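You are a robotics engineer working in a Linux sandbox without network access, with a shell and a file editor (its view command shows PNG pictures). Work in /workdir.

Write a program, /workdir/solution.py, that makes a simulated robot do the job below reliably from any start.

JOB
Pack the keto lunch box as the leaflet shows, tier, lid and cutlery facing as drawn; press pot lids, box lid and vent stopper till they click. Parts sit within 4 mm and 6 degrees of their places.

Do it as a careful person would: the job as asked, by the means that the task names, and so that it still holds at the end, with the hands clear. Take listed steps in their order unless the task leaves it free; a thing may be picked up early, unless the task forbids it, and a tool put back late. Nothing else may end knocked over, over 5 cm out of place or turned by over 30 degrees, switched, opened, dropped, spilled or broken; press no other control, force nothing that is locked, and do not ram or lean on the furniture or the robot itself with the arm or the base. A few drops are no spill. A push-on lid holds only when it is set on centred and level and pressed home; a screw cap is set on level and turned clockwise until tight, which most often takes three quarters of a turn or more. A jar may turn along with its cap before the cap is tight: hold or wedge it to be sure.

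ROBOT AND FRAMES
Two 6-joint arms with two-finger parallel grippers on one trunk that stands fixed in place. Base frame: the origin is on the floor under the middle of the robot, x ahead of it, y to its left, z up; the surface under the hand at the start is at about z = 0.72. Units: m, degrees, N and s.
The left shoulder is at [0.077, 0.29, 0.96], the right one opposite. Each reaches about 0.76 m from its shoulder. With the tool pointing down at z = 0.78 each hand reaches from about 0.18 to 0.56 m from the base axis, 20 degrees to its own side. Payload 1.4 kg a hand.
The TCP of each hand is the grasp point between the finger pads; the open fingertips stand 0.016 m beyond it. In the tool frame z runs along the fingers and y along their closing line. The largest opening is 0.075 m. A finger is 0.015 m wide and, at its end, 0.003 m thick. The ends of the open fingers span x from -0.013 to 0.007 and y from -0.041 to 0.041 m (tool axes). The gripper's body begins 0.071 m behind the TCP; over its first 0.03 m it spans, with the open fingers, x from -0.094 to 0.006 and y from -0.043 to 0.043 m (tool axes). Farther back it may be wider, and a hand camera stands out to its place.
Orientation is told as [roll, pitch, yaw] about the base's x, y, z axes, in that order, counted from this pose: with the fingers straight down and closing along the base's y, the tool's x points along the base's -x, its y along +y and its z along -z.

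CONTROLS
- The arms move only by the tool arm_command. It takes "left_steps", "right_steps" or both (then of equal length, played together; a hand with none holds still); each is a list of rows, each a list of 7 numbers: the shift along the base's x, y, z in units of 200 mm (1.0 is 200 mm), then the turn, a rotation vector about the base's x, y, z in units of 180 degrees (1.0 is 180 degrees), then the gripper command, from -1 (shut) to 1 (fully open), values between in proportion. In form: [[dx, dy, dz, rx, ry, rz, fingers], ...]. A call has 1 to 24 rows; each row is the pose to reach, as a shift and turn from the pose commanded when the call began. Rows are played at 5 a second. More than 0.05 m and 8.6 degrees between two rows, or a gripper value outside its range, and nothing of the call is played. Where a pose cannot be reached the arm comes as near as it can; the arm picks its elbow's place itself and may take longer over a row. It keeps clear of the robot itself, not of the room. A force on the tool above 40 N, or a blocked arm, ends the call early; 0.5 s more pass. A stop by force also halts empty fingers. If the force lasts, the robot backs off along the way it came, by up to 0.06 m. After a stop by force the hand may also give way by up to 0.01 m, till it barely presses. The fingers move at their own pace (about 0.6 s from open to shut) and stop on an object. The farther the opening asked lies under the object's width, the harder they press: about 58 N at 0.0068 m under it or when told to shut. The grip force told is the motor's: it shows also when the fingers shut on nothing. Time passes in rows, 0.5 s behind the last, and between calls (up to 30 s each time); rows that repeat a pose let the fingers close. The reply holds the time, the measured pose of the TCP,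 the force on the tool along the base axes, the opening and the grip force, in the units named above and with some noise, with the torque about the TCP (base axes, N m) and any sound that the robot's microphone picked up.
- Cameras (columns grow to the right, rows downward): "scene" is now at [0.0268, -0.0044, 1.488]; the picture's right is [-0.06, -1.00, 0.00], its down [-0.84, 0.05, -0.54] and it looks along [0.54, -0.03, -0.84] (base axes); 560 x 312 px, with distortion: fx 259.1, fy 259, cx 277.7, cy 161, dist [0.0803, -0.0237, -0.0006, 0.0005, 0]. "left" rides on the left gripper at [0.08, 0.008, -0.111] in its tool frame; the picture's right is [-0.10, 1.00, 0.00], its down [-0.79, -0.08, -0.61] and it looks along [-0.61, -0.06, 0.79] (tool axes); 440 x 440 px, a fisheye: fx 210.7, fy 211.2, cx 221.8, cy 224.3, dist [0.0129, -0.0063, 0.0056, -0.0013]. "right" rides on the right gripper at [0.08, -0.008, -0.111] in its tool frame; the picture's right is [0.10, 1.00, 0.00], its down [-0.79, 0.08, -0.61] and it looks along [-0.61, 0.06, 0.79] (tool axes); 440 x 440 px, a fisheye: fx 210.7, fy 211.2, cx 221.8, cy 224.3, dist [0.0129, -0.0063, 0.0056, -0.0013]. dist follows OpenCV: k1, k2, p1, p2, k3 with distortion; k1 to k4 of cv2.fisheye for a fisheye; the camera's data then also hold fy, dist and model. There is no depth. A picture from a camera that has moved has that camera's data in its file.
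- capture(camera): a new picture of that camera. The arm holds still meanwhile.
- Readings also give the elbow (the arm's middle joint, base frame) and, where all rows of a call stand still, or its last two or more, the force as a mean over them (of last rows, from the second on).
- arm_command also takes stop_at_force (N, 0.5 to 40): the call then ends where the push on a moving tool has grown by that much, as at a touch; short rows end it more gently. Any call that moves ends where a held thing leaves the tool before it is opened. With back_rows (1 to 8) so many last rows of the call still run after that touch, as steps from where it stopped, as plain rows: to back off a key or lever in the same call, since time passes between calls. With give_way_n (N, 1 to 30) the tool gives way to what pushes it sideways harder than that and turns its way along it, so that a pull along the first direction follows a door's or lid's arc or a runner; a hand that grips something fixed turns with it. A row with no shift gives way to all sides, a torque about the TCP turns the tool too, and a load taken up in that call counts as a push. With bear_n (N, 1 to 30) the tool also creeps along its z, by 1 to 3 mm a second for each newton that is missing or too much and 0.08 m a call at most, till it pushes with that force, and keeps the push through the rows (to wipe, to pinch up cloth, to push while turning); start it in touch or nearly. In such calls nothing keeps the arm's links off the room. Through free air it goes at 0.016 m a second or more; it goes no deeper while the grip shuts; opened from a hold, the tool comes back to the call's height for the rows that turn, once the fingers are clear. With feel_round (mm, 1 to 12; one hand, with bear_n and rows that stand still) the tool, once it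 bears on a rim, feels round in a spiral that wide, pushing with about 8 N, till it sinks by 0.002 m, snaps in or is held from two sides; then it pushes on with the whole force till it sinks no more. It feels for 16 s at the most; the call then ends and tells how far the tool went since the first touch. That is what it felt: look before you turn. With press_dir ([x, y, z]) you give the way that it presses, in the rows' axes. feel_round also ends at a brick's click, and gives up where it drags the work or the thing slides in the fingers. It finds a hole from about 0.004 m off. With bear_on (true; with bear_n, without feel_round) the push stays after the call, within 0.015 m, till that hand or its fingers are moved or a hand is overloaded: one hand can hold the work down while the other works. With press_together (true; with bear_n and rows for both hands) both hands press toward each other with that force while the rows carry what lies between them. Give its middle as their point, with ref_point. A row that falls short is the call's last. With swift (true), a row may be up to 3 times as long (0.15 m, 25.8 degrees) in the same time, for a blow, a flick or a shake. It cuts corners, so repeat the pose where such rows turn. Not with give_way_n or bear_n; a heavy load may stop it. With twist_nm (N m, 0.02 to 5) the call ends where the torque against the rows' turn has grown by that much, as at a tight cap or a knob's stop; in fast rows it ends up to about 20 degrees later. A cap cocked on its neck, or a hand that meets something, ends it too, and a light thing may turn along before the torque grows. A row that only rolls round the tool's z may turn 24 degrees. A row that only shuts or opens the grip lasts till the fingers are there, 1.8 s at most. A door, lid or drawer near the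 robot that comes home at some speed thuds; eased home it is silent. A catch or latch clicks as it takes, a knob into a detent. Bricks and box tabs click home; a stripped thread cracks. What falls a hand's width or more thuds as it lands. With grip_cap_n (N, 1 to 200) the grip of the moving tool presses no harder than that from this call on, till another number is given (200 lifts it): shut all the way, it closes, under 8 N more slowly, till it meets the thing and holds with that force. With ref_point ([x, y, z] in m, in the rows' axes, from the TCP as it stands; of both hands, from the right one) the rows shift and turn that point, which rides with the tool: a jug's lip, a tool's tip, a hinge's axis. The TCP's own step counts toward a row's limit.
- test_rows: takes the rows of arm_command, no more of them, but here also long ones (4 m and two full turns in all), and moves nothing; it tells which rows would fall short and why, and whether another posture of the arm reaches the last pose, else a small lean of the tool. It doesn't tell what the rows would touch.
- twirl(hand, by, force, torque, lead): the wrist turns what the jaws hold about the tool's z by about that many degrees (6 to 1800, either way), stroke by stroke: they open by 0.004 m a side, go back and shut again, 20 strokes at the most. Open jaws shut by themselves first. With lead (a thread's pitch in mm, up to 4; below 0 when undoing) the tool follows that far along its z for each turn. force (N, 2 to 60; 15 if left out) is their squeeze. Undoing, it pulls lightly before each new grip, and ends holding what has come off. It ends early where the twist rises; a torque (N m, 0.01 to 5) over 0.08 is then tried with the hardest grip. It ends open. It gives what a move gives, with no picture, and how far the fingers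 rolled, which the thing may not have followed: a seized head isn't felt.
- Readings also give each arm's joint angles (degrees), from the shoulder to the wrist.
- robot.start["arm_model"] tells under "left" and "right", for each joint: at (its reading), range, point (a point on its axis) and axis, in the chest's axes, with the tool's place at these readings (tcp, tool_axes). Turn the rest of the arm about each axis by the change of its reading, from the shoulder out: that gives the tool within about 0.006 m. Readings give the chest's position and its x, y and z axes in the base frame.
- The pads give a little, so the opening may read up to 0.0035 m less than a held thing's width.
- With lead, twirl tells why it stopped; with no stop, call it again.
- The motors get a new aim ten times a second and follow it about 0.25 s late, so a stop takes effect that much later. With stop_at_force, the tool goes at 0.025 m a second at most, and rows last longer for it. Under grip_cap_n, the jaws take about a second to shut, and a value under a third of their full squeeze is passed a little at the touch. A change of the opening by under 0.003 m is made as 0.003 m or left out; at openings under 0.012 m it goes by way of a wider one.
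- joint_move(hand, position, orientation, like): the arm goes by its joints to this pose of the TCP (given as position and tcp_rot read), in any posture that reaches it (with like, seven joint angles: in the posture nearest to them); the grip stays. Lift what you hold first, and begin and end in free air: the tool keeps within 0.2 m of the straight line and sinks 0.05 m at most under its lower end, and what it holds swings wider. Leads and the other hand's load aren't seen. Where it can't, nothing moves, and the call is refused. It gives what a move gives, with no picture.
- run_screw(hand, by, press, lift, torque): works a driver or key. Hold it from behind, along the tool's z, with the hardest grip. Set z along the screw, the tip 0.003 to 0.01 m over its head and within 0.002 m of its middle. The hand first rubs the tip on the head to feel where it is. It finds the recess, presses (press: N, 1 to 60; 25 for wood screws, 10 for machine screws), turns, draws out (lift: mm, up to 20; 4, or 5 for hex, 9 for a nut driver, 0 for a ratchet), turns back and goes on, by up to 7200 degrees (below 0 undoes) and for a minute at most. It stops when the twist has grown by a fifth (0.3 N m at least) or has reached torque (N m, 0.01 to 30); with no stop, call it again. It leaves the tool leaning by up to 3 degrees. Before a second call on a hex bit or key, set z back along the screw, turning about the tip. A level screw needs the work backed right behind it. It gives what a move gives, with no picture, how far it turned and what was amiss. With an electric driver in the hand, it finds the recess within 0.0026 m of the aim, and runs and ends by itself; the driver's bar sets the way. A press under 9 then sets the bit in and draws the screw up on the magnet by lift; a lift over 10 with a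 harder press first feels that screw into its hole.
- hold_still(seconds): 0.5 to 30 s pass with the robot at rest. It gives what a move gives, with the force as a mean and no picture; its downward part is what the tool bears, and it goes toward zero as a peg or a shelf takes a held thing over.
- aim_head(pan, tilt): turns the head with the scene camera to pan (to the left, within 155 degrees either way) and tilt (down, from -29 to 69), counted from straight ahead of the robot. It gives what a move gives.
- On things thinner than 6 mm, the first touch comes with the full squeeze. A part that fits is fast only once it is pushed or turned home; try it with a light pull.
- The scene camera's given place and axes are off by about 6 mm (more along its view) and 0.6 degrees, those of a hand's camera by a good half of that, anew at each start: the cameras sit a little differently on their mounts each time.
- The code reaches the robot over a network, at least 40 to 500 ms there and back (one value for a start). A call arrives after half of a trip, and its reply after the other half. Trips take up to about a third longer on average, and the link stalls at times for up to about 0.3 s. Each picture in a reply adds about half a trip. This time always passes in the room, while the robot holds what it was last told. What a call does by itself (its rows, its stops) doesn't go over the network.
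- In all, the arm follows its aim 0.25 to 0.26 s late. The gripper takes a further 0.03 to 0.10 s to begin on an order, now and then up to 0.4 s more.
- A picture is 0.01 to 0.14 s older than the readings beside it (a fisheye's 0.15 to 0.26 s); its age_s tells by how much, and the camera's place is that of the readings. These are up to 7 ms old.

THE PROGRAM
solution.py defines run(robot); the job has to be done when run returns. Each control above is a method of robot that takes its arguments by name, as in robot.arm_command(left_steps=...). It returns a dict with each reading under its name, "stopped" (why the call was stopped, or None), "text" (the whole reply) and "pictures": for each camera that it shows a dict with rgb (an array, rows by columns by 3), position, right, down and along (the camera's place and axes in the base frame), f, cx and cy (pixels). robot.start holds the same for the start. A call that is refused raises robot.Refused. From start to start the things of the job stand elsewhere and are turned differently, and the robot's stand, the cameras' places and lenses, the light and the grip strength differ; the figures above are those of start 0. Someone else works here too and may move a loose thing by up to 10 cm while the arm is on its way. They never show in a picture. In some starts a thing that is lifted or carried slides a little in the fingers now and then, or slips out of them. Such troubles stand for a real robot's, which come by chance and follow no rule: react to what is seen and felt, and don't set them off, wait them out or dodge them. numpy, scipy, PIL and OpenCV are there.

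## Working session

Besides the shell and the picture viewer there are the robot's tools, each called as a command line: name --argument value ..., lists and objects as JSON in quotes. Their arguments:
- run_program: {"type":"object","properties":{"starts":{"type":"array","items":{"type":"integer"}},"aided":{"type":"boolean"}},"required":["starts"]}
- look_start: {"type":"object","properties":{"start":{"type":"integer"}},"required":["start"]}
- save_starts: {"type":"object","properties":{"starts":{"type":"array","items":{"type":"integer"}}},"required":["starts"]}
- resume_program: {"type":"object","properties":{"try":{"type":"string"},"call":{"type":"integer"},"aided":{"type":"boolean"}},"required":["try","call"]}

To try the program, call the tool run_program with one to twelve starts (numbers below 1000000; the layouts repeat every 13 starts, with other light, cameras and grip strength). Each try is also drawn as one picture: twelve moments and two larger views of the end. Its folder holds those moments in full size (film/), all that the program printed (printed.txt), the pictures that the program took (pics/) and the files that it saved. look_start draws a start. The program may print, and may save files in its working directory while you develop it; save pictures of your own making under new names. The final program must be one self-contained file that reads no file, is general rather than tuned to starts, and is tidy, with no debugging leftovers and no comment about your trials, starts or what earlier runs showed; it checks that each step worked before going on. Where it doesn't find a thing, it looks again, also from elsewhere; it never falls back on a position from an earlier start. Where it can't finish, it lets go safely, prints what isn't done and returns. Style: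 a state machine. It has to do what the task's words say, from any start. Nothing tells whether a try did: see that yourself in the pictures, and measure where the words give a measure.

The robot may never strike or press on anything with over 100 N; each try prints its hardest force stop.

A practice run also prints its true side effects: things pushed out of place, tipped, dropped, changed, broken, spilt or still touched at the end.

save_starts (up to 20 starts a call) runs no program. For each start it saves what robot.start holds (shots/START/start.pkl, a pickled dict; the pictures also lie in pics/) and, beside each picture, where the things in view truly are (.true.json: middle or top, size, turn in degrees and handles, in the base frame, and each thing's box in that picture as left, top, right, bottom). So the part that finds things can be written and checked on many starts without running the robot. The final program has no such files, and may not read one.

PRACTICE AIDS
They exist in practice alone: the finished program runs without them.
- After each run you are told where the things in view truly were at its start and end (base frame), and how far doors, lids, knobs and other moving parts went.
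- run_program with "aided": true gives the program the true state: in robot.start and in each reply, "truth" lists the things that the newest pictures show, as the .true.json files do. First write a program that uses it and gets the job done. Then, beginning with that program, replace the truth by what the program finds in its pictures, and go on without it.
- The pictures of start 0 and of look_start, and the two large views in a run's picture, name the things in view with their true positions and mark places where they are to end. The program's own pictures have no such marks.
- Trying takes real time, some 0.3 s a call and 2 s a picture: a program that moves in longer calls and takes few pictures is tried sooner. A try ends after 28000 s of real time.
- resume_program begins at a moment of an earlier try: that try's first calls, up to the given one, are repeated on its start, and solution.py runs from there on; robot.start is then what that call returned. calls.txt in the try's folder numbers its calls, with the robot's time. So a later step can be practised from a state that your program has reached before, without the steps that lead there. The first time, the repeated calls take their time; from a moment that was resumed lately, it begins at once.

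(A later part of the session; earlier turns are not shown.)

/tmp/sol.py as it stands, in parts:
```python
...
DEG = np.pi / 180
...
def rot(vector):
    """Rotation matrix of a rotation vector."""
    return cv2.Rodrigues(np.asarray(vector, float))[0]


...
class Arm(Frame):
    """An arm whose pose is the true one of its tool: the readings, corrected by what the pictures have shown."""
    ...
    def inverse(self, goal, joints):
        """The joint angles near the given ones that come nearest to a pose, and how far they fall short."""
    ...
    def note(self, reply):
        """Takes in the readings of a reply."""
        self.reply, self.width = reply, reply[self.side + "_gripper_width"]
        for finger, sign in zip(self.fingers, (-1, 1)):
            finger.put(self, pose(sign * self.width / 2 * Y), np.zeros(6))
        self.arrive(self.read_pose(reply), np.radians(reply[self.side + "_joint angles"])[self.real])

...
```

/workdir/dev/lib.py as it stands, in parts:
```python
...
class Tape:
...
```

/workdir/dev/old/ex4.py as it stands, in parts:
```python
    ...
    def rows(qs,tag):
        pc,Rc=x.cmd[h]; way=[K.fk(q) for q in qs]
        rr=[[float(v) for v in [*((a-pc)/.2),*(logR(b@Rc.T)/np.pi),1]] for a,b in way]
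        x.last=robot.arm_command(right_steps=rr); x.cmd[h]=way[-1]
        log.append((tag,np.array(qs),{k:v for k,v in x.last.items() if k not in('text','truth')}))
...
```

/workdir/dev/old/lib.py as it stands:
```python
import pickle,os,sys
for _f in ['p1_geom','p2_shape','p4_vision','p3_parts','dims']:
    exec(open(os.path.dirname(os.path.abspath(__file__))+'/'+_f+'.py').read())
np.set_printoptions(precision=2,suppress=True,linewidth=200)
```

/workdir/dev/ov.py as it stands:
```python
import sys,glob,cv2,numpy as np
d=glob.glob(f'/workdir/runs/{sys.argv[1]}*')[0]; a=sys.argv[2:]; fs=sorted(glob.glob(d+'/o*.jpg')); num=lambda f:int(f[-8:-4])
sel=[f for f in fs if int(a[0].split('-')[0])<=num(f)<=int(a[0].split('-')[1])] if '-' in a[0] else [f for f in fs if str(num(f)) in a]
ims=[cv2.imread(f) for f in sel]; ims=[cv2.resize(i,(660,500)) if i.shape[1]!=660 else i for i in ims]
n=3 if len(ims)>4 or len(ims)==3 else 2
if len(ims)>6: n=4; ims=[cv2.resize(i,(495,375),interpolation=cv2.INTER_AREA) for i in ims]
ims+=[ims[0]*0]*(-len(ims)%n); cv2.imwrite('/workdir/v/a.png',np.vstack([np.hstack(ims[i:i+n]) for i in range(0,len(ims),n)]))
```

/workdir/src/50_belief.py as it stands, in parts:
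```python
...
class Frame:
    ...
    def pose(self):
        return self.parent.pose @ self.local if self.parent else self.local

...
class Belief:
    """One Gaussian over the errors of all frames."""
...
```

run_program --starts '[0,2,3,4,5]' --aided true

```text
start 0: the program ran to its end; ended at 258 s after 84 calls; force stops 0; side effects: lb cheese1 is still touched; picture: runs/014_start0/film.png
truly, at the start (base frame, m): upper tier middle [0.549, 0.213, 0.752], turned -5.0 degrees; dip pot middle [0.56, -0.394, 0.748], turned -90.0 degrees; hard boiled egg middle [0.56, -0.242, 0.758], turned -90.0 degrees; hard boiled egg middle [0.56, -0.318, 0.758], turned -90.0 degrees; dip pot middle [0.56, -0.47, 0.748], turned -90.0 degrees; waxed cheese round middle [0.637, -0.242, 0.737], turned -90.0 degrees; waxed cheese round middle [0.637, -0.318, 0.737], turned -90.0 degrees; almond cup middle [0.475, -0.56, 0.742], turned -90.0 degrees; lunch fork middle [0.388, 0.028, 0.739], turned -90.0 degrees; lunch spoon middle [0.388, -0.128, 0.739], turned -90.0 degrees; divider middle [0.446, 0.002, 0.758], turned -90.0 degrees; divider middle [0.486, 0.002, 0.758], turned -90.0 degrees; ice pack middle [0.475, -0.442, 0.737], turned 0.0 degrees; egg cradle middle [0.474, -0.28, 0.752], turned 0.0 degrees; olive cup middle [0.555, -0.56, 0.742], turned -90.0 degrees; blueberry cup middle [0.635, -0.56, 0.742], turned -90.0 degrees
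truly, at the end (base frame, m): upper tier middle [0.549, 0.213, 0.752], turned -5.0 degrees; dip pot middle [0.56, -0.394, 0.748], turned -90.0 degrees; hard boiled egg middle [0.56, -0.242, 0.758], turned -90.0 degrees; hard boiled egg middle [0.56, -0.318, 0.758], turned -90.0 degrees; dip pot middle [0.569, -0.471, 0.748], turned -87.0 degrees; waxed cheese round middle [0.637, -0.242, 0.737], turned -90.0 degrees; waxed cheese round middle [0.249, -0.501, 0.97], turned -101.0 degrees; almond cup middle [0.475, -0.56, 0.742], turned -90.0 degrees; lunch fork middle [0.388, 0.028, 0.739], turned -90.0 degrees; lunch spoon middle [0.388, -0.128, 0.739], turned -90.0 degrees; divider middle [0.445, 0.003, 0.758], turned -90.0 degrees; divider middle [0.484, 0.003, 0.758], turned -90.0 degrees; ice pack middle [0.311, -0.447, 0.736], turned 91.0 degrees; egg cradle middle [0.474, -0.28, 0.752], turned 0.0 degrees; olive cup middle [0.555, -0.56, 0.742], turned -90.0 degrees; blueberry cup middle [0.635, -0.56, 0.742], turned -90.0 degrees
not done: cheese, cheese, pot lid, pot lid, divider, divider, tier, almond cup, olive cup, blueberry cup, lid, stopper, spoon, fork
done 7 real 427

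start 2: the program ran to its end; ended at 264 s after 86 calls; force stops 0; side effects: lb pot1 is still touched; picture: runs/014_start2/film.png
truly, at the start (base frame, m): upper tier middle [0.575, 0.214, 0.752], turned 6.0 degrees; dip pot middle [0.56, -0.394, 0.748], turned -90.0 degrees; hard boiled egg middle [0.56, -0.242, 0.758], turned -90.0 degrees; hard boiled egg middle [0.56, -0.318, 0.758], turned -90.0 degrees; dip pot middle [0.56, -0.47, 0.748], turned -90.0 degrees; waxed cheese round middle [0.637, -0.242, 0.737], turned -90.0 degrees; waxed cheese round middle [0.637, -0.318, 0.737], turned -90.0 degrees; almond cup middle [0.475, -0.56, 0.742], turned -90.0 degrees; lunch fork middle [0.388, 0.028, 0.739], turned -90.0 degrees; lunch spoon middle [0.388, -0.128, 0.739], turned -90.0 degrees; divider middle [0.446, 0.003, 0.758], turned -90.0 degrees; divider middle [0.486, 0.003, 0.758], turned -90.0 degrees; ice pack middle [0.475, -0.442, 0.737], turned 0.0 degrees; egg cradle middle [0.474, -0.28, 0.752], turned 0.0 degrees; olive cup middle [0.555, -0.56, 0.742], turned -90.0 degrees; blueberry cup middle [0.635, -0.56, 0.742], turned -90.0 degrees
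truly, at the end (base frame, m): upper tier middle [0.575, 0.214, 0.752], turned 6.0 degrees; dip pot middle [0.345, -0.295, 0.744], turned -58.0 degrees; hard boiled egg middle [0.56, -0.242, 0.758], turned -90.0 degrees; hard boiled egg middle [0.56, -0.318, 0.758], turned -90.0 degrees; dip pot middle [0.237, -0.503, 0.961], turned -59.0 degrees; waxed cheese round middle [0.637, -0.242, 0.737], turned -90.0 degrees; waxed cheese round middle [0.637, -0.318, 0.737], turned -90.0 degrees; almond cup middle [0.475, -0.56, 0.742], turned -90.0 degrees; lunch fork middle [0.388, 0.028, 0.739], turned -90.0 degrees; lunch spoon middle [0.388, -0.128, 0.739], turned -90.0 degrees; divider middle [0.446, 0.003, 0.758], turned -90.0 degrees; divider middle [0.485, 0.003, 0.758], turned -90.0 degrees; ice pack middle [0.475, -0.442, 0.737], turned 0.0 degrees; egg cradle middle [0.474, -0.28, 0.752], turned 0.0 degrees; olive cup middle [0.555, -0.56, 0.742], turned -90.0 degrees; blueberry cup middle [0.635, -0.56, 0.742], turned -90.0 degrees
not done: pot, egg, egg, cheese, cheese, pot lid, pot lid, divider, divider, tier, almond cup, olive cup, blueberry cup, lid, stopper, spoon, fork
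done 4 real 416

start 3: the program ran to its end; ended at 349 s after 110 calls; force stops 0; side effects: lb egg0 is still touched; picture: runs/014_start3/film.png
truly, at the start (base frame, m): upper tier middle [0.549, 0.196, 0.752], turned -1.0 degrees; dip pot middle [0.56, -0.394, 0.748], turned -90.0 degrees; hard boiled egg middle [0.56, -0.242, 0.758], turned -90.0 degrees; hard boiled egg middle [0.56, -0.318, 0.758], turned -90.0 degrees; dip pot middle [0.56, -0.47, 0.748], turned -90.0 degrees; waxed cheese round middle [0.637, -0.242, 0.737], turned -90.0 degrees; waxed cheese round middle [0.637, -0.318, 0.737], turned -90.0 degrees; almond cup middle [0.475, -0.56, 0.742], turned -90.0 degrees; lunch fork middle [0.388, 0.028, 0.739], turned -90.0 degrees; lunch spoon middle [0.388, -0.128, 0.739], turned -90.0 degrees; divider middle [0.446, 0.002, 0.758], turned -90.0 degrees; divider middle [0.486, 0.002, 0.758], turned -90.0 degrees; ice pack middle [0.475, -0.442, 0.737], turned 0.0 degrees; egg cradle middle [0.474, -0.28, 0.752], turned 0.0 degrees; olive cup middle [0.555, -0.56, 0.742], turned -90.0 degrees; blueberry cup middle [0.635, -0.56, 0.742], turned -90.0 degrees
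truly, at the end (base frame, m): upper tier middle [0.549, 0.196, 0.752], turned -1.0 degrees; dip pot middle [0.56, -0.394, 0.748], turned -90.0 degrees; hard boiled egg middle [0.238, -0.489, 0.974], turned -102.0 degrees; hard boiled egg middle [0.324, -0.43, 0.753], turned -97.0 degrees; dip pot middle [0.56, -0.47, 0.748], turned -90.0 degrees; waxed cheese round middle [0.637, -0.242, 0.737], turned -90.0 degrees; waxed cheese round middle [0.637, -0.318, 0.737], turned -90.0 degrees; almond cup middle [0.475, -0.56, 0.742], turned -90.0 degrees; lunch fork middle [0.388, 0.028, 0.739], turned -90.0 degrees; lunch spoon middle [0.388, -0.128, 0.739], turned -90.0 degrees; divider middle [0.446, 0.002, 0.758], turned -90.0 degrees; divider middle [0.486, 0.002, 0.758], turned -90.0 degrees; ice pack middle [0.475, -0.442, 0.737], turned 0.0 degrees; egg cradle middle [0.288, -0.43, 0.748], turned -91.0 degrees; olive cup middle [0.555, -0.56, 0.742], turned -90.0 degrees; blueberry cup middle [0.635, -0.56, 0.742], turned -90.0 degrees
not done: egg, cheese, cheese, pot lid, pot lid, divider, divider, tier, almond cup, olive cup, blueberry cup, lid, stopper, spoon, fork
done 6 real 531

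start 4: the program ran to its end; ended at 90 s after 23 calls; force stops 0; side effects: none; picture: runs/014_start4/film.png
truly, at the start (base frame, m): upper tier middle [0.543, 0.211, 0.752], turned -5.0 degrees; dip pot middle [0.551, -0.397, 0.748], turned -90.0 degrees; hard boiled egg middle [0.551, -0.245, 0.758], turned -90.0 degrees; hard boiled egg middle [0.551, -0.321, 0.758], turned -90.0 degrees; dip pot middle [0.551, -0.473, 0.748], turned -90.0 degrees; waxed cheese round middle [0.628, -0.245, 0.737], turned -90.0 degrees; waxed cheese round middle [0.628, -0.321, 0.737], turned -90.0 degrees; almond cup middle [0.465, -0.563, 0.742], turned -90.0 degrees; lunch fork middle [0.388, 0.028, 0.739], turned -90.0 degrees; lunch spoon middle [0.388, -0.128, 0.739], turned -90.0 degrees; divider middle [0.446, 0.002, 0.758], turned -90.0 degrees; divider middle [0.486, 0.002, 0.758], turned -90.0 degrees; ice pack middle [0.466, -0.445, 0.737], turned 0.0 degrees; egg cradle middle [0.465, -0.283, 0.752], turned 0.0 degrees; olive cup middle [0.545, -0.563, 0.742], turned -90.0 degrees; blueberry cup middle [0.625, -0.563, 0.742], turned -90.0 degrees
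truly, at the end (base frame, m): upper tier middle [0.543, 0.211, 0.752], turned -5.0 degrees; dip pot middle [0.551, -0.397, 0.748], turned -90.0 degrees; hard boiled egg middle [0.551, -0.245, 0.758], turned -90.0 degrees; hard boiled egg middle [0.551, -0.321, 0.758], turned -90.0 degrees; dip pot middle [0.551, -0.473, 0.748], turned -90.0 degrees; waxed cheese round middle [0.628, -0.245, 0.737], turned -90.0 degrees; waxed cheese round middle [0.628, -0.321, 0.737], turned -90.0 degrees; almond cup middle [0.465, -0.563, 0.742], turned -90.0 degrees; lunch fork middle [0.388, 0.028, 0.739], turned -90.0 degrees; lunch spoon middle [0.388, -0.128, 0.739], turned -90.0 degrees; divider middle [0.446, 0.002, 0.758], turned -90.0 degrees; divider middle [0.486, 0.002, 0.758], turned -90.0 degrees; ice pack middle [0.466, -0.445, 0.737], turned 0.0 degrees; egg cradle middle [0.465, -0.283, 0.752], turned 0.0 degrees; olive cup middle [0.545, -0.563, 0.742], turned -90.0 degrees; blueberry cup middle [0.625, -0.563, 0.742], turned -90.0 degrees
not done: box, cradle, ice pack, pot, pot, egg, egg, cheese, cheese, pot lid, pot lid, divider, divider, tier, almond cup, olive cup, blueberry cup, lid, stopper, spoon, fork
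done 0 real 162

start 5: the program ran to its end; ended at 136 s after 35 calls; force stops 0; side effects: lb box is still touched; picture: runs/014_start5/film.png
truly, at the start (base frame, m): upper tier middle [0.579, 0.209, 0.752], turned 4.0 degrees; dip pot middle [0.56, -0.394, 0.748], turned -90.0 degrees; hard boiled egg middle [0.56, -0.242, 0.758], turned -90.0 degrees; hard boiled egg middle [0.56, -0.318, 0.758], turned -90.0 degrees; dip pot middle [0.56, -0.47, 0.748], turned -90.0 degrees; waxed cheese round middle [0.637, -0.242, 0.737], turned -90.0 degrees; waxed cheese round middle [0.637, -0.318, 0.737], turned -90.0 degrees; almond cup middle [0.475, -0.56, 0.742], turned -90.0 degrees; lunch fork middle [0.388, 0.028, 0.739], turned -90.0 degrees; lunch spoon middle [0.388, -0.128, 0.739], turned -90.0 degrees; divider middle [0.446, 0.002, 0.758], turned -90.0 degrees; divider middle [0.486, 0.002, 0.758], turned -90.0 degrees; ice pack middle [0.475, -0.442, 0.737], turned 0.0 degrees; egg cradle middle [0.474, -0.28, 0.752], turned 0.0 degrees; olive cup middle [0.555, -0.56, 0.742], turned -90.0 degrees; blueberry cup middle [0.635, -0.56, 0.742], turned -90.0 degrees
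truly, at the end (base frame, m): upper tier middle [0.579, 0.209, 0.752], turned 4.0 degrees; dip pot middle [0.56, -0.394, 0.748], turned -90.0 degrees; hard boiled egg middle [0.56, -0.242, 0.758], turned -90.0 degrees; hard boiled egg middle [0.56, -0.318, 0.758], turned -90.0 degrees; dip pot middle [0.56, -0.47, 0.748], turned -90.0 degrees; waxed cheese round middle [0.637, -0.242, 0.737], turned -90.0 degrees; waxed cheese round middle [0.637, -0.318, 0.737], turned -90.0 degrees; almond cup middle [0.475, -0.56, 0.742], turned -90.0 degrees; lunch fork middle [0.361, 0.021, 0.739], turned -87.0 degrees; lunch spoon middle [0.369, -0.135, 0.739], turned -87.0 degrees; divider middle [0.419, -0.002, 0.758], turned -87.0 degrees; divider middle [0.458, -0.001, 0.758], turned -87.0 degrees; ice pack middle [0.475, -0.442, 0.737], turned 0.0 degrees; egg cradle middle [0.474, -0.28, 0.752], turned 0.0 degrees; olive cup middle [0.555, -0.56, 0.742], turned -90.0 degrees; blueberry cup middle [0.635, -0.56, 0.742], turned -90.0 degrees
not done: box, cradle, ice pack, pot, pot, egg, egg, cheese, cheese, pot lid, pot lid, divider, divider, tier, almond cup, olive cup, blueberry cup, lid, stopper, spoon, fork
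done 0 real 247
```

```bash
cd /workdir; for i in 4 5; do echo == $i; tail -n +29 runs/014_start$i/log.txt | cut -c1-220; done; python3 dev/ov.py 014_start5 16-90
```

```text
== 4
plan 0 box #15 t=64 real=134
  grasp right lean 0 yaw -90 -> -90 [525.8 -52.8 764.2] [ 233.6 -372.   764. ]
approach 0 box #15 t=64 real=136
  look #18 cam[ 1.5  1.1 -1.4] | box 144 0.66 d[-0.4  0.2 -0.1][0.  0.  0.3]
pick 0 box #18 t=73 real=145
    glide #19 miss [2.1 0.3 1.8][ 0.2 -0.2 -1.6] bias [0. 0. 0.][0. 0. 0.] F [1.7, 0.4, -0.9]
  look #20 cam[ 0.9 -0.7  0.6] | box 142 0.69 d[-0.1  0.4 -0.1][ 0.1 -0.1 -0. ]
    #21 {} ['right hand out of reach, approached as far as the arm can: row 7 (row 7: joint 6 at its end (1 is at the shoulder); short by 0.006 m and 1.0 degrees)'] w 0.0205 g 0.1 F [-10.4, -4.1, 1.0]
recover 0 box #21 t=82 real=155
finish 0 box #21 t=82 real=155
== 5
plan 0 box #15 t=67 real=153
  grasp right lean 24 yaw -0 -> 0 [ 606.4 -171.4  764.1] [ 257.8 -391.3  763.9]
approach 0 box #15 t=67 real=154
  look #17 cam[-0.7  3.6 -1.6] | box 170 0.77 d[ 0.2 -0.1  0.1][ 0. -0.  0.]
pick 0 box #17 t=72 real=161
    glide #18 miss [0.5 2.8 2.3][ 0.1 -0.3  0.4] bias [0. 0. 0.][0. 0. 0.] F [-8.7, -2.2, -0.3]
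  look #20 cam[-0.2  1.8 -0.3] | box 157 0.80 d[0.1 0.1 0. ][ 0. -0.  0.]
    glide #21 miss [ 1.4 -4.   0.1][ 0.1 -0.  -0.5] bias [0.4 2.5 2.1][ 0.1 -0.2  0.4] F [-7.8, -2.0, 1.1]
    glide #22 miss [0.8 3.1 2.8][-0.1 -0.3  0.5] bias [ 1.7 -1.1  2.2][ 0.1 -0.3 -0.1] F [-3.1, -0.4, -1.4]
    glide #23 miss [-2.5 -2.2 -3.9][-0.2  0.5 -0.4] bias [2.4 1.7 4.7][ 0.1 -0.5  0.3] F [-4.1, -0.7, 0.8]
    #24 {'grip_cap_n': 200} [] w 0.0028 g 53.8 F [5.7, 1.9, 1.5]
  look #25 cam[ 0.1  0.7 -0.6] | box 95 0.79 d[-1.2 -0.2  0. ][ 0.1 -0.1  0.3]
    glide #26 miss [ 7.1  6.7 14.7][ 1.5 -2.2  0.1] bias [ 0.1 -0.3  1.2][-0.1 -0.  -0. ] F [-7.0, -2.2, -2.9]
carry 0 box #26 t=105 real=199
  look #28 cam[ 1.7 -0.7  0.1] | box 100 0.87 d[-0.  -0.1  0.1][0.  0.  0.1] | off[-191.9  291.5   61.4][-11.7  -5.4  -2.1]
  look #31 cam[-0.6 -0.5 -0.4] | box 100 0.81 d[-0.  -0.1  0. ][-0.  0.  0.] | off[  6.7  -3.  129.3][-1.4 -2.  -0.1]
align 0 box #31 t=115 real=219
    glide #32 miss [4.8 5.3 3.2][ 1.5 -1.4  0.2] bias [ 0.1 -0.3  1.2][-0.1 -0.  -0. ] F [1.7, -0.4, -1.1]
    glide #33 miss [ 0.7 -1.   1. ][ 0.1 -0.3 -0.3] bias [4.4 4.5 4.1][ 1.2 -1.3  0.1] F [0.7, -0.4, -4.5]
    #34 {} ["right hand out of reach, approached as far as the arm can: row 14 (row 14: the arm would meet the robot's body; short by 0.006 m and 3.0 degrees)"] w 0.0028 g 53.3 F [-1.6, 0.8, -1.6]
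recover 0 box #34 t=131 real=239
finish 0 box #34 t=131 real=239
```

View /workdir/v/a.png

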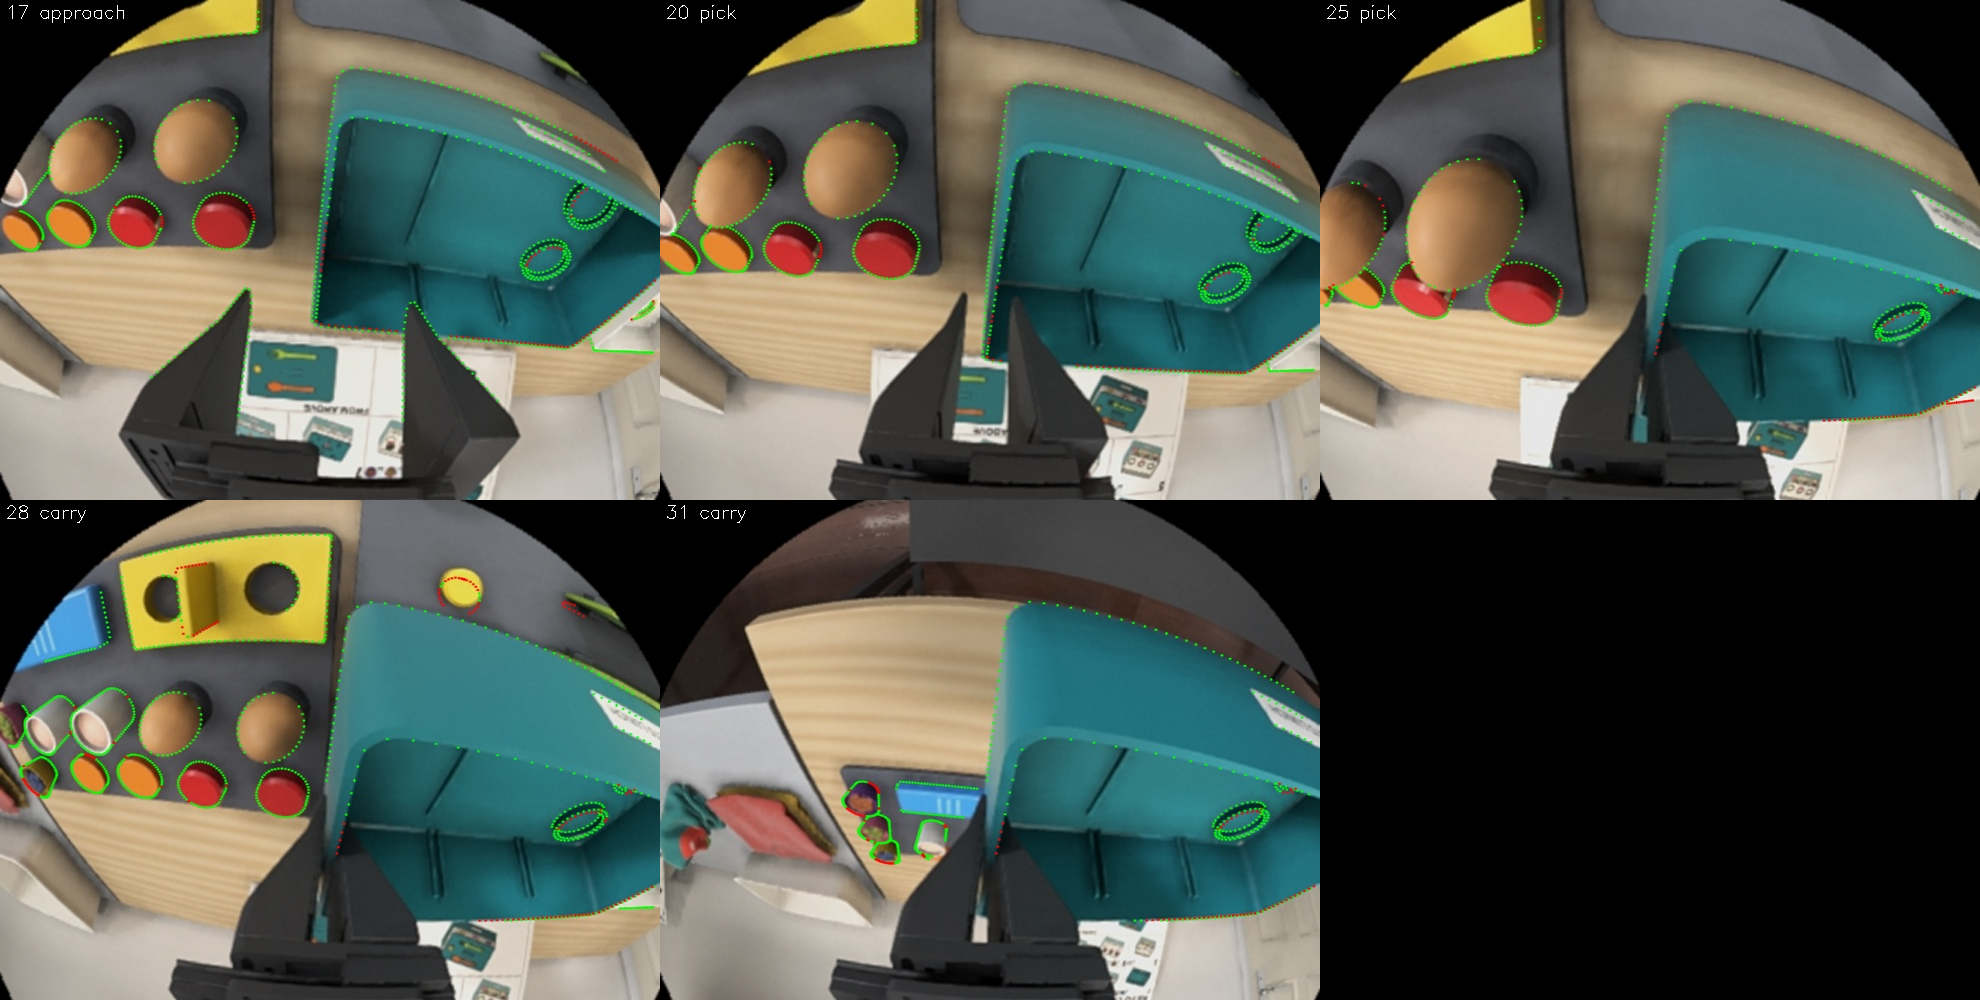

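```bash
cd /workdir/dev; cat > t6.py <<'E'
from lib import *
for i in (1,3,4,6,7,8,9,10,11,12):
    T=Tape(f'012_start{i}'); B=Belief(); arms={h:Arm(B,T,h) for h in('left','right')}; R={'left':[],'right':[]}
    for n,k,r in T.tape:
        if n!='arm_command': continue
        h='left' if 'left_steps' in k else 'right'; a=arms[h]; rows=np.array(k[h+'_steps']); a.limits[2,0]=0
        P=[pose(a.aim[:3,3]+w[:3]*.2,rot(w[3:6]*np.pi)@a.aim[:3,:3]) for w in rows[-4:]]; a.aim=P[-1]; a.note(r)
        q=a.inverse(P[-1],a.joints)[0]; q0=a.inverse(P[0],a.joints)[0]
        if len(rows)<24 and len(rows)>3: R[h].append(np.r_[(q-a.joints)/DEG,np.sign(q-q0)*(abs(q-q0)>2*DEG)])
    for h in R:
        A=np.array(R[h]); s=A[:,6:]
        if h=='right': print(i,h,'dead',(A[:,:6]*s).sum(0)/(abs(s).sum(0)+1e-9),'max',abs(A[:,:6]).max(0))
E
python3 t6.py; cd ..; for i in 0 2 3; do echo == $i; tail -n +29 runs/014_start$i/log.txt | grep -A100 "next_step [1-9]" | sed 's/ bias .*F/ F/' | cut -c1-220; done
```

```text
1 right dead [0.28 0.82 0.57 0.   0.   0.52] max [0.31 1.   0.69 0.4  0.65 0.56]
3 right dead [0.33 1.42 1.94 0.   0.   0.4 ] max [0.4  1.42 1.94 0.61 0.42 0.43]
4 right dead [0.19 0.87 0.67 0.25 0.   0.36] max [0.26 1.38 1.34 0.75 0.84 0.46]
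6 right dead [0.25 0.68 0.48 0.72 0.   0.27] max [0.34 0.96 0.65 0.72 0.46 0.53]
7 right dead [0.17 0.4  0.26 0.   0.   0.35] max [0.3  0.78 1.17 0.61 0.55 0.62]
8 right dead [0.23 0.71 0.61 0.   0.   0.55] max [0.35 1.14 0.61 0.28 0.54 0.69]
9 right dead [0.01 1.19 1.61 0.19 0.   0.3 ] max [0.3  1.76 2.83 1.66 0.56 0.45]
10 right dead [0.15 0.65 0.44 0.33 0.   0.51] max [0.27 1.05 1.27 0.7  0.53 0.57]
11 right dead [0.18 1.06 1.26 0.   0.   0.43] max [0.29 1.29 1.26 0.94 0.56 0.51]
12 right dead [ 0.06  0.73 -0.06  0.    0.    0.27] max [0.15 0.8  0.45 1.   0.53 0.51]
== 0
next_step 2 box #39 t=121 real=226
plan 2 ice pack #39 t=121 real=226
  grasp right lean 0 yaw -90 -> -0 [ 476.6 -446.3  748. ] [ 313.2 -449.1  742.5]
approach 2 ice pack #39 t=121 real=226
  look #42 cam[ 1.7 -0.   0. ] | ice pack 91 0.91 d[-0.3  0.7  0. ][ 0.  -0.  -0.1] | err[ 1.4 -1.6 -0.4] tilt 0.1/0
pick 2 ice pack #42 t=129 real=234
    glide #43 miss [-1.   1.1 -2. ][0.1 0.2 0.2] F [-5.8, 3.1, 0.3]
  look #44 cam[ 0.8  1.5 -0.1] | ice pack 74 0.45 d[ 24.1 -19.5  -0.4][ 0.3 -0.2 -1.2] | err[ 0.5 -3.1 -0.9] tilt 0.5/0
    glide #45 miss [3.2 0.5 1.2][-0.1 -0.5  0. ] F [-2.6, 1.0, 0.9]
    glide #46 miss [-0.6 -1.4  1.5][ 0.   0.1 -0.1] F [-3.7, 1.9, 0.3]
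    #47 {'grip_cap_n': 200} [] w 0.0498 g 57.9 F [-1.2, 0.2, -0.2]
  look #48 cam[ 0.7 -0.1 -1.1] | ice pack 61 0.80 d[1.1 1.6 0.7][ 0.   0.1 -1.2] | err[ 1.6 -1.6 -0.2] tilt 0.5/0
    glide #49 miss [1.5 0.  7. ][ 0.1 -0.6  0.1] F [3.3, -1.9, -1.1]
carry 2 ice pack #49 t=154 real=270
  look #51 cam[ 0.3  0.2 -0.1] | ice pack 60 0.84 d[-0.   0.1  0.1][0. 0. 0.] | err[0.5 0.  1. ] tilt 1.8/2 | off[ -11.5 -185.3   80.7][  1.6   0.8 -92.7]
  look #53 cam[ 0.6  0.8 -0.4] | box 115 0.72 d[0.1 0.2 0.1][-0.  -0.1 -0.2] | ice pack 62 0.88 d[0.  0.  0.1][-0. -0.  0.] | err[ 3.2  0.9 -0.8] tilt 9.5/9 | off[ 2.7 -1.  94.6][ 0.3  9.7 -0.4]
align 2 ice pack #53 t=161 real=284
    glide #54 miss [-0.1 -1.9  2. ][-0.6  0.   0.2] F [4.7, 0.3, -1.3]
    glide #55 miss [-1.5 -0.4 -1.2][-0.   0.5  0.1] F [1.1, 0.4, -0.6]
    glide #56 miss [-1.  -0.7 -0.8][-0.1  0.2 -0.1] F [-1.1, 0.3, 0.3]
    glide #57 miss [-0.5 -0.3 -1.2][-0.  -0.   0.1] F [-0.6, 0.1, 0.5]
  look #58 cam[-0.2  1.2 -0.5] | box 71 0.62 d[0. 0. 0.][-0.  -0.4 -0.1] | ice pack 61 0.59 d[0. 0. 0.][-0.  0. -0.] | err[ 2.2 -0.3 -0.9] tilt 10.7/10 | off[ 2.  -0.4 13.9][ 0.1 10.6  0.2]
    glide #59 miss [-0.1 -0.4 -0.8][-0.1 -0.1 -0.4] F [-2.9, 0.9, 0.7]
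  look #60 cam[ 0.1  0.1 -0.2] | box 68 0.61 d[-0.  0.  0.][ 0.  -0.1 -0. ] | ice pack 61 0.52 d[ 0. -0. -0.][-0.  0. -0.] | err[ 2.  -0.3 -1.5] tilt 11.1/11 | off[ 0.9 -0.2 14.1][ 0.  10.8  0.4]
lower 2 ice pack #60 t=189 real=333
    glide #61 miss [ -1.7  -1.3 -10.5][-0.9  0.5 -0.4] F [-5.8, -0.7, 9.7]
  look #62 cam[ 0.1 -0.3 -0.2] | box 96 0.72 d[-0.   0.   0.1][-0.2 -0.1 -0. ] | ice pack 62 0.55 d[ 0. -0. -0.][-0.  0. -0.] | err[ 2.6  0.3 -1.8] tilt 10.4/10 | off[ 1.6 -1.9 11.6][-0.7 10.1  0.3]
release 2 ice pack #62 t=195 real=346
    glide #65 miss [ 1.9 -1.2  2.3][-0.2 -0.3 -0.1] F [0.9, 0.3, -0.5]
check 2 ice pack #66 t=204 real=354
  look #67 cam[ 0.6  1.  -0.4] | box 150 0.80 d[0.  0.1 0.1][ 0.   0.1 -0. ] | ice pack 91 0.73 d[-0.7  0.2  0.6][-0.7 -0.3  0. ] | err[ 1.1  0.2 -3.7] tilt 0.4/6 | off[ 2.1 -0.3  0.6][-0.7 -0.3  0.3]
  truth [0.311, -0.447, 0.736] [0.724, 0.747] 91.0 6
next_step 7 ice pack #67 t=204 real=356
plan 7 cheese #67 t=204 real=356
  grasp right lean 32 yaw 12 -> -18 [ 636.2 -319.2  746.5] [ 344.1 -447.8  759.6]
approach 7 cheese #67 t=204 real=360
  look #69 cam[ 0.8 -1.9 -0.1] | cheese 52 0.82 d[-0.  0.  0.][ 0.  0. -0.] | err[ 2.7 -0.4 -1.5] tilt 0.0/0
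pick 7 cheese #69 t=213 real=369
    glide #70 miss [ 1.2  0.2 -1.3][-0.  -0.1 -0.2] F [-11.6, 1.7, 1.8]
  look #71 cam[ 0.8  1.6 -0.3] | cheese 38 0.78 d[-0.1 -0.   0. ][ 0. -0. -0.] | err[ 2.6 -0.4 -1.5] tilt 0.0/0
    glide #72 miss [-1.8 -1.4  2.2][0.1 0.3 0.1] F [2.7, -0.3, -0.8]
    glide #73 miss [2.  1.6 1.3][ 0.  -0.3 -0.1] F [-5.3, 0.3, -0.4]
    glide #74 miss [ 0.4 -0.4 -0.1][-0.  -0.2 -0.1] F [-3.1, 0.2, 0.2]
    #75 {'grip_cap_n': 5} [] w 0.044 g 0.0 F [0.8, 0.5, -0.7]
  look #77 cam[ 0.3  0.6 -0.9] | cheese 22 0.51 d[0.2 0.3 0.1][-0.  0. -0.] | err[ 2.8 -1.1 -2.5] tilt 0.0/0
    glide #78 miss [ 2.6 -1.2  7. ][-0.2 -0.7  0.2] F [3.2, -0.8, -1.4]
carry 7 cheese #78 t=243 real=403
  look #80 cam[ 0.3  0.2 -0.2] | cheese 36 0.68 d[-0.1 -0.   0. ][-0. -0. -0.] | err[ 2.  -0.9 -1.5] tilt 2.3/2 | off[178.  257.3  63.2][-0.   2.  30.2]
  look #82 cam[ 0.1  0.8 -0.1] | box 70 0.81 d[0.  0.  0.1][ 0.  0. -0.] | cheese 44 0.54 d[ 19.7   4.1 -14.3][-7.1 18.7  0. ] | err[ 22.8  -6.3 -17.3] tilt 20.8/1 | off[21.8  7.  59.7][-7.2 19.2  0.3]
align 7 cheese #82 t=250 real=415
    #83 {} ["right hand out of reach, approached as far as the arm can: row 10 (row 10: the arm would meet the robot's body; short by 0.006 m and 3.0 degrees)"] w 0.0431 g 7.1 F [0.0, 2.4, 0.5]
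recover 7 cheese #83 t=253 real=419
finish 7 cheese #83 t=253 real=419
== 2
next_step 3 box #40 t=129 real=243
plan 3 pot #40 t=129 real=243
  grasp right lean 16 yaw -12 -> 5 [ 568.3 -386.2  766.2] [ 349.6 -290.2  762. ]
approach 3 pot #40 t=129 real=247
  look #42 cam[ 0.7 -0.6 -0.1] | pot 71 0.86 d[-0. -0. -0.][-0.  0.  0.] | err[ 9.1  7.5 -0.3] tilt 0.0/0
pick 3 pot #42 t=138 real=256
    glide #43 miss [1.3 0.  3.3][ 0.  -0.2  0.2] F [0.0, -0.7, -0.2]
  look #44 cam[ 0.1  0.3 -0.4] | pot 71 0.05 d[-0.1  0.  -0. ][ 0. -0.  0.] | err[36.9 18.6 -0.3] tilt 0.0/0
next_step 3 pot #44 t=144 real=263
plan 3 pot #44 t=144 real=263
  grasp right lean 16 yaw -12 -> 6 [ 568.1 -386.3  766.1] [ 349.7 -290.2  761.8]
approach 3 pot #44 t=144 real=268
  look #46 cam[ 0.6 -0.1 -0.1] | pot 71 0.78 d[-28.  -12.   -0.2][-0.  0.  0.] | err[ 9.   6.6 -0.5] tilt 0.0/0
next_step 3 pot #46 t=151 real=274
plan 3 pot #46 t=151 real=274
  grasp right lean 12 yaw -24 -> 6 [ 540.9 -398.4  766. ] [ 350.4 -290.1  761.9]
approach 3 pot #46 t=151 real=279
  look #48 cam[ 0.9  0.8 -0.1] | pot 71 0.74 d[-0.1  0.  -0. ][ 0.   0.1 -0. ] | err[ 8.9  6.6 -0.5] tilt 0.2/0
pick 3 pot #48 t=158 real=284
    glide #49 miss [-0.   0.1 -0.1][0.1 0.  0.1] F [-1.1, 0.3, -0.9]
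  look #50 cam[-0.  -0.4 -0.2] | pot 71 0.70 d[-0.1 -0.   0.1][-0.  0.  0.] | err[ 8.9  6.6 -0.5] tilt 0.2/0
    glide #51 miss [0.7 0.6 0.5][-0.  -0.2  0.3] F [-6.0, 1.5, -0.6]
    #52 {'grip_cap_n': 12} [] w 0.0426 g 12.2 F [8.0, -1.2, 0.4]
  look #54 cam[-0.3  0.1 -1. ] | pot 42 0.38 d[-0.5 -0.4  0.1][ 0.  0. -0.] | err[ 9.3  7.2 -0.3] tilt 0.2/0
    glide #55 miss [ 2.2 -2.2  4.7][-0.1 -0.7 -0.2] F [2.6, -1.5, -1.0]
carry 3 pot #55 t=177 real=309
  look #57 cam[-0.1 -1.   0. ] | pot 57 0.43 d[-2.5  0.7  4. ][ 1.1  1.9 -0. ] | err[6.6 7.5 4.2] tilt 4.1/2 | off[ 105.6 -181.4   90.2][  2.2   3.1 -29.5]
  look #59 cam[-0.9 -1.2 -0.1] | box 104 0.91 d[-1.  -0.1  0.5][-0.1 -0.1 -0.2] | pot 49 0.60 d[ 0.  -0.  -0.1][ 0.  0. -0.] | err[6.  6.4 3.8] tilt 1.1/1 | off[-3.  -2.1 93.1][ 0.   0.8 -0.4]
align 3 pot #59 t=183 real=320
    glide #60 miss [ 1.3 -1.1 -1. ][ 0.1 -0.2 -0.4] F [2.0, 0.5, 0.3]
    glide #61 miss [-0.7  0.1 -1.4][-0.1  0.3  0.1] F [-1.1, -0.5, -0.3]
  look #62 cam[-1.   0.5 -0.2] | box 72 0.76 d[-0.4  0.  -0.2][ 0.1  0.  -0.1] | pot 49 0.50 d[ 0. -0.  0.][-0.   0.  -0.1] | err[6.5 6.2 4. ] tilt 0.4/2 | off[-0.2  0.4 13.3][ 0.1 -0.1  0.2]
lower 3 pot #62 t=195 real=335
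    glide #63 miss [-0.9 -0.5 -7.1][-0.1  0.2 -0.3] F [-1.4, -1.5, 6.3]
  look #64 cam[ 0.  -0.7 -0.3] | box 52 0.92 d[-0.1 -0.  -0. ][ 0.1  0.  -0. ] | pot 46 0.40 d[ 0. -0.  0.][-0. -0. -0.] | err[6.8 5.9 3.5] tilt 0.3/0 | off[ 0.8 -0.7  3.9][ 0.1 -0.2  0.1]
release 3 pot #64 t=201 real=345
    glide #67 miss [ 2.5 -0.2  2.2][ 0.2 -0.5 -0.1] F [-1.7, 0.4, -1.7]
check 3 pot #68 t=210 real=352
  look #69 cam[ 0.2 -0.2 -0.4] | box 116 0.79 d[-0.1  0.1  0. ][-0. -0. -0.] | pot 55 0.75 d[ 1.3 -0.2 -0.3][ 0.   0.2 -0. ] | err[ 7.8  6.3 -0.7] tilt 0.4/0 | off[ 1.7 -0.8 -0.3][0.  0.2 0. ]
  truth [0.345, -0.295, 0.744] [0.724, 0.764] -58.0 0
next_step 4 pot #69 t=210 real=354
plan 4 pot #69 t=210 real=354
  grasp right lean 20 yaw -24 -> 5 [ 568.4 -462.7  766.1] [ 277.4 -288.   762.3]
approach 4 pot #69 t=210 real=358
  look #71 cam[ 0.7  1.1 -0.2] | pot 71 0.86 d[-0.1  0.   0. ][-0.  0. -0.] | err[ 9.8  6.7 -0.2] tilt 0.0/0
pick 4 pot #71 t=219 real=367
    glide #72 miss [ 1.2  2.7 -1.2][-0.   0.2  0.6] F [-3.7, 1.9, -2.3]
  look #74 cam[ 0.6  1.1 -1.1] | pot 70 0.82 d[-0.  0. -0.][-0.  0. -0.] | err[ 9.7  6.7 -0.2] tilt 0.1/0
    glide #75 miss [ 0.2 -3.5  1.9][-0.1 -0.4 -0.3] F [-5.9, 1.7, -0.7]
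    glide #76 miss [1.  0.5 1.7][-0.1 -0.3  0.1] F [-5.1, 1.3, -1.2]
    #77 {'grip_cap_n': 12} [] w 0.0433 g 2.2 F [6.3, -0.8, 0.4]
  look #78 cam[ 0.3 -0.3 -0.3] | pot 51 0.60 d[-0.   0.1  0. ][-0.  0. -0.] | err[ 9.7  6.8 -0.2] tilt 0.1/0
    glide #79 miss [ 2.6 -0.8  5.6][-0.3 -0.6 -0.3] F [-0.1, 0.5, -1.7]
carry 4 pot #79 t=244 real=390
  look #81 cam[0.1 0.  0.1] | pot 52 0.64 d[-2.3  0.   3.4][-0.1 -0.9  0. ] | err[7.5 7.5 3.7] tilt 1.3/0 | off[ 161.9 -288.1   84.2][  0.7   0.7 -28.9]
  look #83 cam[ 0.   0.3 -0.2] | box 166 0.80 d[-0.   0.1  0. ][ 0. -0.  0.] | pot 50 0.60 d[-0.  0.  0.][-0.  0. -0.] | err[6.2 5.5 2.4] tilt 0.5/3 | off[ 3.2 -4.7 95.4][-0.6 -0.5 -0.2]
align 4 pot #83 t=251 real=401
    glide #84 miss [ 1.5  0.4 -0.2][ 0.2 -0.2 -0.1] F [-1.1, -0.2, -0.5]
    #85 {} ["right hand out of reach, approached as far as the arm can: row 9 (row 9: the arm would meet the robot's body; short by 0.012 m and 2.0 degrees)"] w 0.042 g 9.7 F [1.2, 0.1, 1.1]
recover 4 pot #85 t=259 real=411
finish 4 pot #85 t=259 real=411
== 3
next_step 1 box #41 t=133 real=251
plan 1 cradle #41 t=133 real=251
  grasp right lean 0 yaw 0 -> -90 [ 492.5 -288.2  767.9] [ 302.1 -440.8  763.8]
approach 1 cradle #41 t=133 real=251
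  look #43 cam[1.5 0.5 0.4] | cradle 154 0.69 d[-0.1  0.   0.1][0. 0. 0.] | err[16.4 -8.2 -0.7] tilt 0.0/0
pick 1 cradle #43 t=139 real=257
    glide #44 miss [1.7 0.4 1. ][-0.  -0.2  0.1] F [-3.9, -0.6, 0.1]
  look #45 cam[ 0.4  1.1 -0.3] | cradle 146 0.73 d[-0.1 -0.1  0.1][0. 0. 0.] | err[16.3 -8.3 -0.6] tilt 0.0/0
    glide #46 miss [-0.1 -0.7 -1.6][-0.1  0.1  0. ] F [-2.4, 0.4, -0.2]
    #47 {'grip_cap_n': 200} [] w 0.0051 g 54.3 F [0.1, 0.0, 0.9]
  look #48 cam[-0.1 -0.3 -0.7] | cradle 128 0.73 d[-0.3  0.2  0.2][ 0. -0. -0.] | err[16.  -8.1 -0.5] tilt 0.1/0
    glide #49 miss [1.5 0.1 5.6][ 0.1 -0.5  0. ] F [-0.3, -1.0, -2.6]
carry 1 cradle #49 t=159 real=281
  look #51 cam[1.3 0.3 0.2] | cradle 128 0.73 d[-0.   0.   0.1][ 0. -0.  0.] | err[15.1 -7.6  0.7] tilt 1.2/1 | off[-152.1  182.5   82.2][-1.1  0.6 90.3]
  look #53 cam[ 0.8  1.6 -0.5] | box 89 0.86 d[ 0.4 -0.3  0.1][-0.1  0.4 -0.4] | cradle 128 0.74 d[-0.2 -0.   0.3][-0.  -0.1 -0. ] | err[15.6 -9.1  1.2] tilt 1.1/1 | off[-6.2 -0.1 91. ][-0.8 -0.1  1.7]
align 1 cradle #53 t=166 real=293
    glide #54 miss [0.1 0.1 1.4][ 0.1 -0.1 -0.2] F [-1.4, 1.0, -0.5]
    glide #55 miss [-1.2  1.  -0.9][0.4 0.3 0.2] F [0.5, -0.9, -0.5]
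    glide #56 miss [ 1.5 -0.5  1.6][-0.2 -0.3  0.2] F [-0.9, 1.3, -0.2]
    glide #57 miss [ 0.5 -0.4  1.6][-0.1 -0.1 -0.1] F [-2.1, 0.5, -1.1]
  look #58 cam[-0.3  0.2 -0.4] | box 58 0.87 d[-0.2  0.   0.1][-0.  -0.2 -0. ] | cradle 128 0.74 d[-0.  -0.  -0.1][-0.   0.1 -0. ] | err[ 15.2 -10.5  -0.9] tilt 1.0/1 | off[-0.6 -1.   5.8][-0.2  0.4  0.2]
lower 1 cradle #58 t=189 real=328
    glide #59 miss [-0.9  1.9 -3.7][0.3 0.1 0.1] F [-0.2, -0.2, 1.4]
  look #60 cam[-0.1  0.7 -0.4] | box 54 0.89 d[-0.1  0.  -0. ][ 0.  -0.1  0. ] | cradle 128 0.73 d[ 0.  -0.  -0.1][-0.  0. -0.] | err[ 15.  -10.2  -0.6] tilt 0.4/0 | off[1.5 0.9 0.2][-0.  -0.1 -0. ]
release 1 cradle #60 t=195 real=340
    glide #63 miss [ 1.2 -0.6  2.3][-0.2 -0.3 -0.1] F [0.2, -0.4, -0.4]
check 1 cradle #64 t=205 real=348
  look #65 cam[ 0.1 -0.8 -0.1] | box 118 0.76 d[-0.   0.1  0.3][ 0.  -0.1 -0. ] | cradle 152 0.77 d[-0.5  0.7  0.6][-0.  -0.2 -0. ] | err[ 15.3 -10.3   0.1] tilt 0.3/0 | off[1.7 1.1 0.6][-0.  -0.2 -0.2]
  truth [0.288, -0.43, 0.748] [0.724, 0.772] -91.0 0
next_step 5 cradle #65 t=205 real=350
plan 5 egg #65 t=205 real=350
  grasp right lean 20 yaw 0 -> -7 [ 575.2 -326.4  760.4] [ 337.8 -440.6  756.8]
approach 5 egg #65 t=205 real=355
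  look #68 cam[ 0.3  0.  -0.6] | egg 32 0.92 d[ 0.1 -0.1 -0. ][ 0. -0.  0.] | err[16.8 -8.5 -0.5] tilt 0.0/0
pick 5 egg #68 t=217 real=366
    glide #69 miss [1.  1.1 2.2][-0.1  0.   0.2] F [-4.0, 0.3, 0.2]
  look #71 cam[ 0.3  2.1 -0.3] | egg 36 0.91 d[-0. -0.  0.][-0.  0. -0.] | err[16.8 -8.5 -0.5] tilt 0.0/0
    glide #72 miss [ 1.2 -2.5  0.7][ 0.1 -0.2 -0.3] F [-2.4, 0.4, -0.7]
    glide #73 miss [0.8 3.7 0.5][ 0.  -0.1  0.3] F [-2.5, 0.7, 0.3]
    glide #74 miss [-0.2 -3.6  2.3][-0.  -0.1 -0.1] F [-2.3, 0.6, 0.1]
    #75 {'grip_cap_n': 5} [] w 0.049 g 0.5 F [-6.6, 2.0, -0.2]
  look #76 cam[ 0.   1.1 -0.9] | egg 37 0.77 d[-0.3 -0.1  0.1][0. 0. 0.] | err[16.6 -8.7 -0.4] tilt 0.0/0
    glide #77 miss [3.4 2.1 5.3][-0.1 -1.   0.1] F [-2.0, -0.2, -2.4]
carry 5 egg #77 t=248 real=397
  look #79 cam[ 0.4  0.7 -0.7] | egg 27 0.62 d[-1.   2.6  0.6][-0.3  0.  -0. ] | err[15.5 -9.3  1.2] tilt 2.2/2 | off[213.5 141.   82.1][-0.5  1.8  6.7]
  look #81 cam[-0.  -0.1 -0.6] | box 144 0.71 d[-0.1  0.   0.3][-0.1 -0.1 -0. ] | egg 30 0.75 d[-0.1 -0.   0.1][-0. -0. -0.] | err[15.9 -9.8  2.5] tilt 1.2/1 | off[-0.8  0.4 91.4][ 0.4  0.8 -0.1]
align 5 egg #81 t=254 real=407
    glide #82 miss [ 0.4 -0.7 -2. ][-0.2 -0.1 -0.1] F [-1.6, 0.6, -0.7]
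    glide #83 miss [ 0.8  0.5 -1.5][-0.  -0.1  0.1] F [0.3, 0.7, -0.3]
    glide #84 miss [ 0.5 -0.3 -0.5][-0.1 -0.1 -0.3] F [-0.1, -0.7, -1.0]
  look #85 cam[-0.1  0.6 -0.6] | box 97 0.71 d[-0.1  0.   0. ][-0.1 -0.1 -0.1] | egg 17 0.54 d[-0.1 -0.   0.1][ 0. -0.  0.] | err[ 14.9 -10.4   1.2] tilt 0.7/1 | off[-1.   0.7 10. ][0.2 0.3 0.4]
lower 5 egg #85 t=271 real=430
    glide #86 miss [ 0.4  0.6 -3.3][ 0.1 -0.   0.3] F [-1.6, 1.3, 3.8]
  look #87 cam[-0.   0.3 -0.1] | box 77 0.66 d[-0.1  0.  -0. ][-0. -0. -0.] | egg 16 0.43 d[-0. -0.  0.][-0.  0.  0.] | err[ 15.2 -10.4   1.4] tilt 0.6/1 | off[-0.4 -0.4  0.2][-0.1  0.2 -0.4]
release 5 egg #87 t=278 real=442
    glide #90 miss [1.7 0.1 3.4][-0.2 -0.3  0.1] F [-1.5, 1.3, -2.4]
check 5 egg #91 t=287 real=453
  look #92 cam[ 0.2  1.4 -0.6] | box 168 0.79 d[-0.1  0.   0.1][ 0. -0.  0.] | egg 26 0.92 d[-0.   0.2  0.1][-0.  0. -0.] | err[15.6 -9.6  1.5] tilt 0.4/1 | off[-0.1  0.3  0.1][-0.   0.  -0.3]
  truth [0.324, -0.43, 0.753] [0.725, 0.782] -97.0 1
next_step 6 egg #92 t=287 real=455
plan 6 egg #92 t=287 real=455
  grasp right lean 12 yaw 12 -> -7 [ 576.2 -250.4  760.5] [ 267.5 -439.1  757.8]
approach 6 egg #92 t=287 real=459
  look #94 cam[ 0.6  0.1 -0. ] | egg 28 0.92 d[0. 0. 0.][ 0. -0.  0.] | err[16.4 -8.4 -0.5] tilt 0.0/0
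pick 6 egg #94 t=298 real=471
    glide #95 miss [1.1 0.  0.2][ 0.1 -0.2  0.1] F [0.4, 0.0, 0.5]
  look #96 cam[ 0.2  0.1 -0.7] | egg 30 0.92 d[0. 0. 0.][-0. -0.  0.] | err[16.4 -8.4 -0.5] tilt 0.0/0
    glide #97 miss [2.1 0.  3.4][ 0.  -0.2 -0. ] F [-5.3, -0.5, -0.6]
    glide #98 miss [-1.6 -0.  -1.9][-0.1  0.3  0.1] F [-0.7, -0.5, -1.1]
    glide #99 miss [ 1.1 -0.2  2.3][-0.  -0.2 -0. ] F [4.1, 0.9, -0.3]
    #100 {'grip_cap_n': 5} [] w 0.0478 g 0.1 F [5.7, 0.3, -2.0]
  look #102 cam[-0.5  2.6 -0.5] | egg 35 0.76 d[-0.   0.2  0. ][-0.  0. -0.] | err[16.3 -8.2 -0.5] tilt 0.0/0
    glide #103 miss [ 2.2 -0.1  5.2][-0.  -0.7  0. ] F [0.7, 0.6, -1.9]
carry 6 egg #103 t=329 real=504
  look #105 cam[ 0.6  0.7 -0.1] | egg 25 0.74 d[-0. -0.  0.][-0. -0. -0.] | err[16.6 -8.4  0.2] tilt 1.6/2 | off[228.  277.2  82.5][-0.2  1.3 18.8]
  look #107 cam[0.3 0.3 0.1] | box 170 0.90 d[-0.  -0.   0.1][ 0. -0.  0.] | egg 25 0.70 d[-0. -0.  0.][-0. -0. -0.] | err[16.1 -9.4  1.6] tilt 1.2/1 | off[ 0.3  0.7 89.6][ 0.2  1.  -0.1]
align 6 egg #107 t=336 real=517
    glide #108 miss [ 0.8 -0.8  0.2][-0.4 -0.2 -0.2] F [0.4, 0.1, -0.4]
    #109 {} ["right hand out of reach, approached as far as the arm can: row 9 (row 9: the arm would meet the robot's body; short by 0.012 m and 3.0 degrees)"] w 0.0413 g 6.3 F [2.2, 0.1, -0.3]
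recover 6 egg #109 t=345 real=527
finish 6 egg #109 t=345 real=527
```

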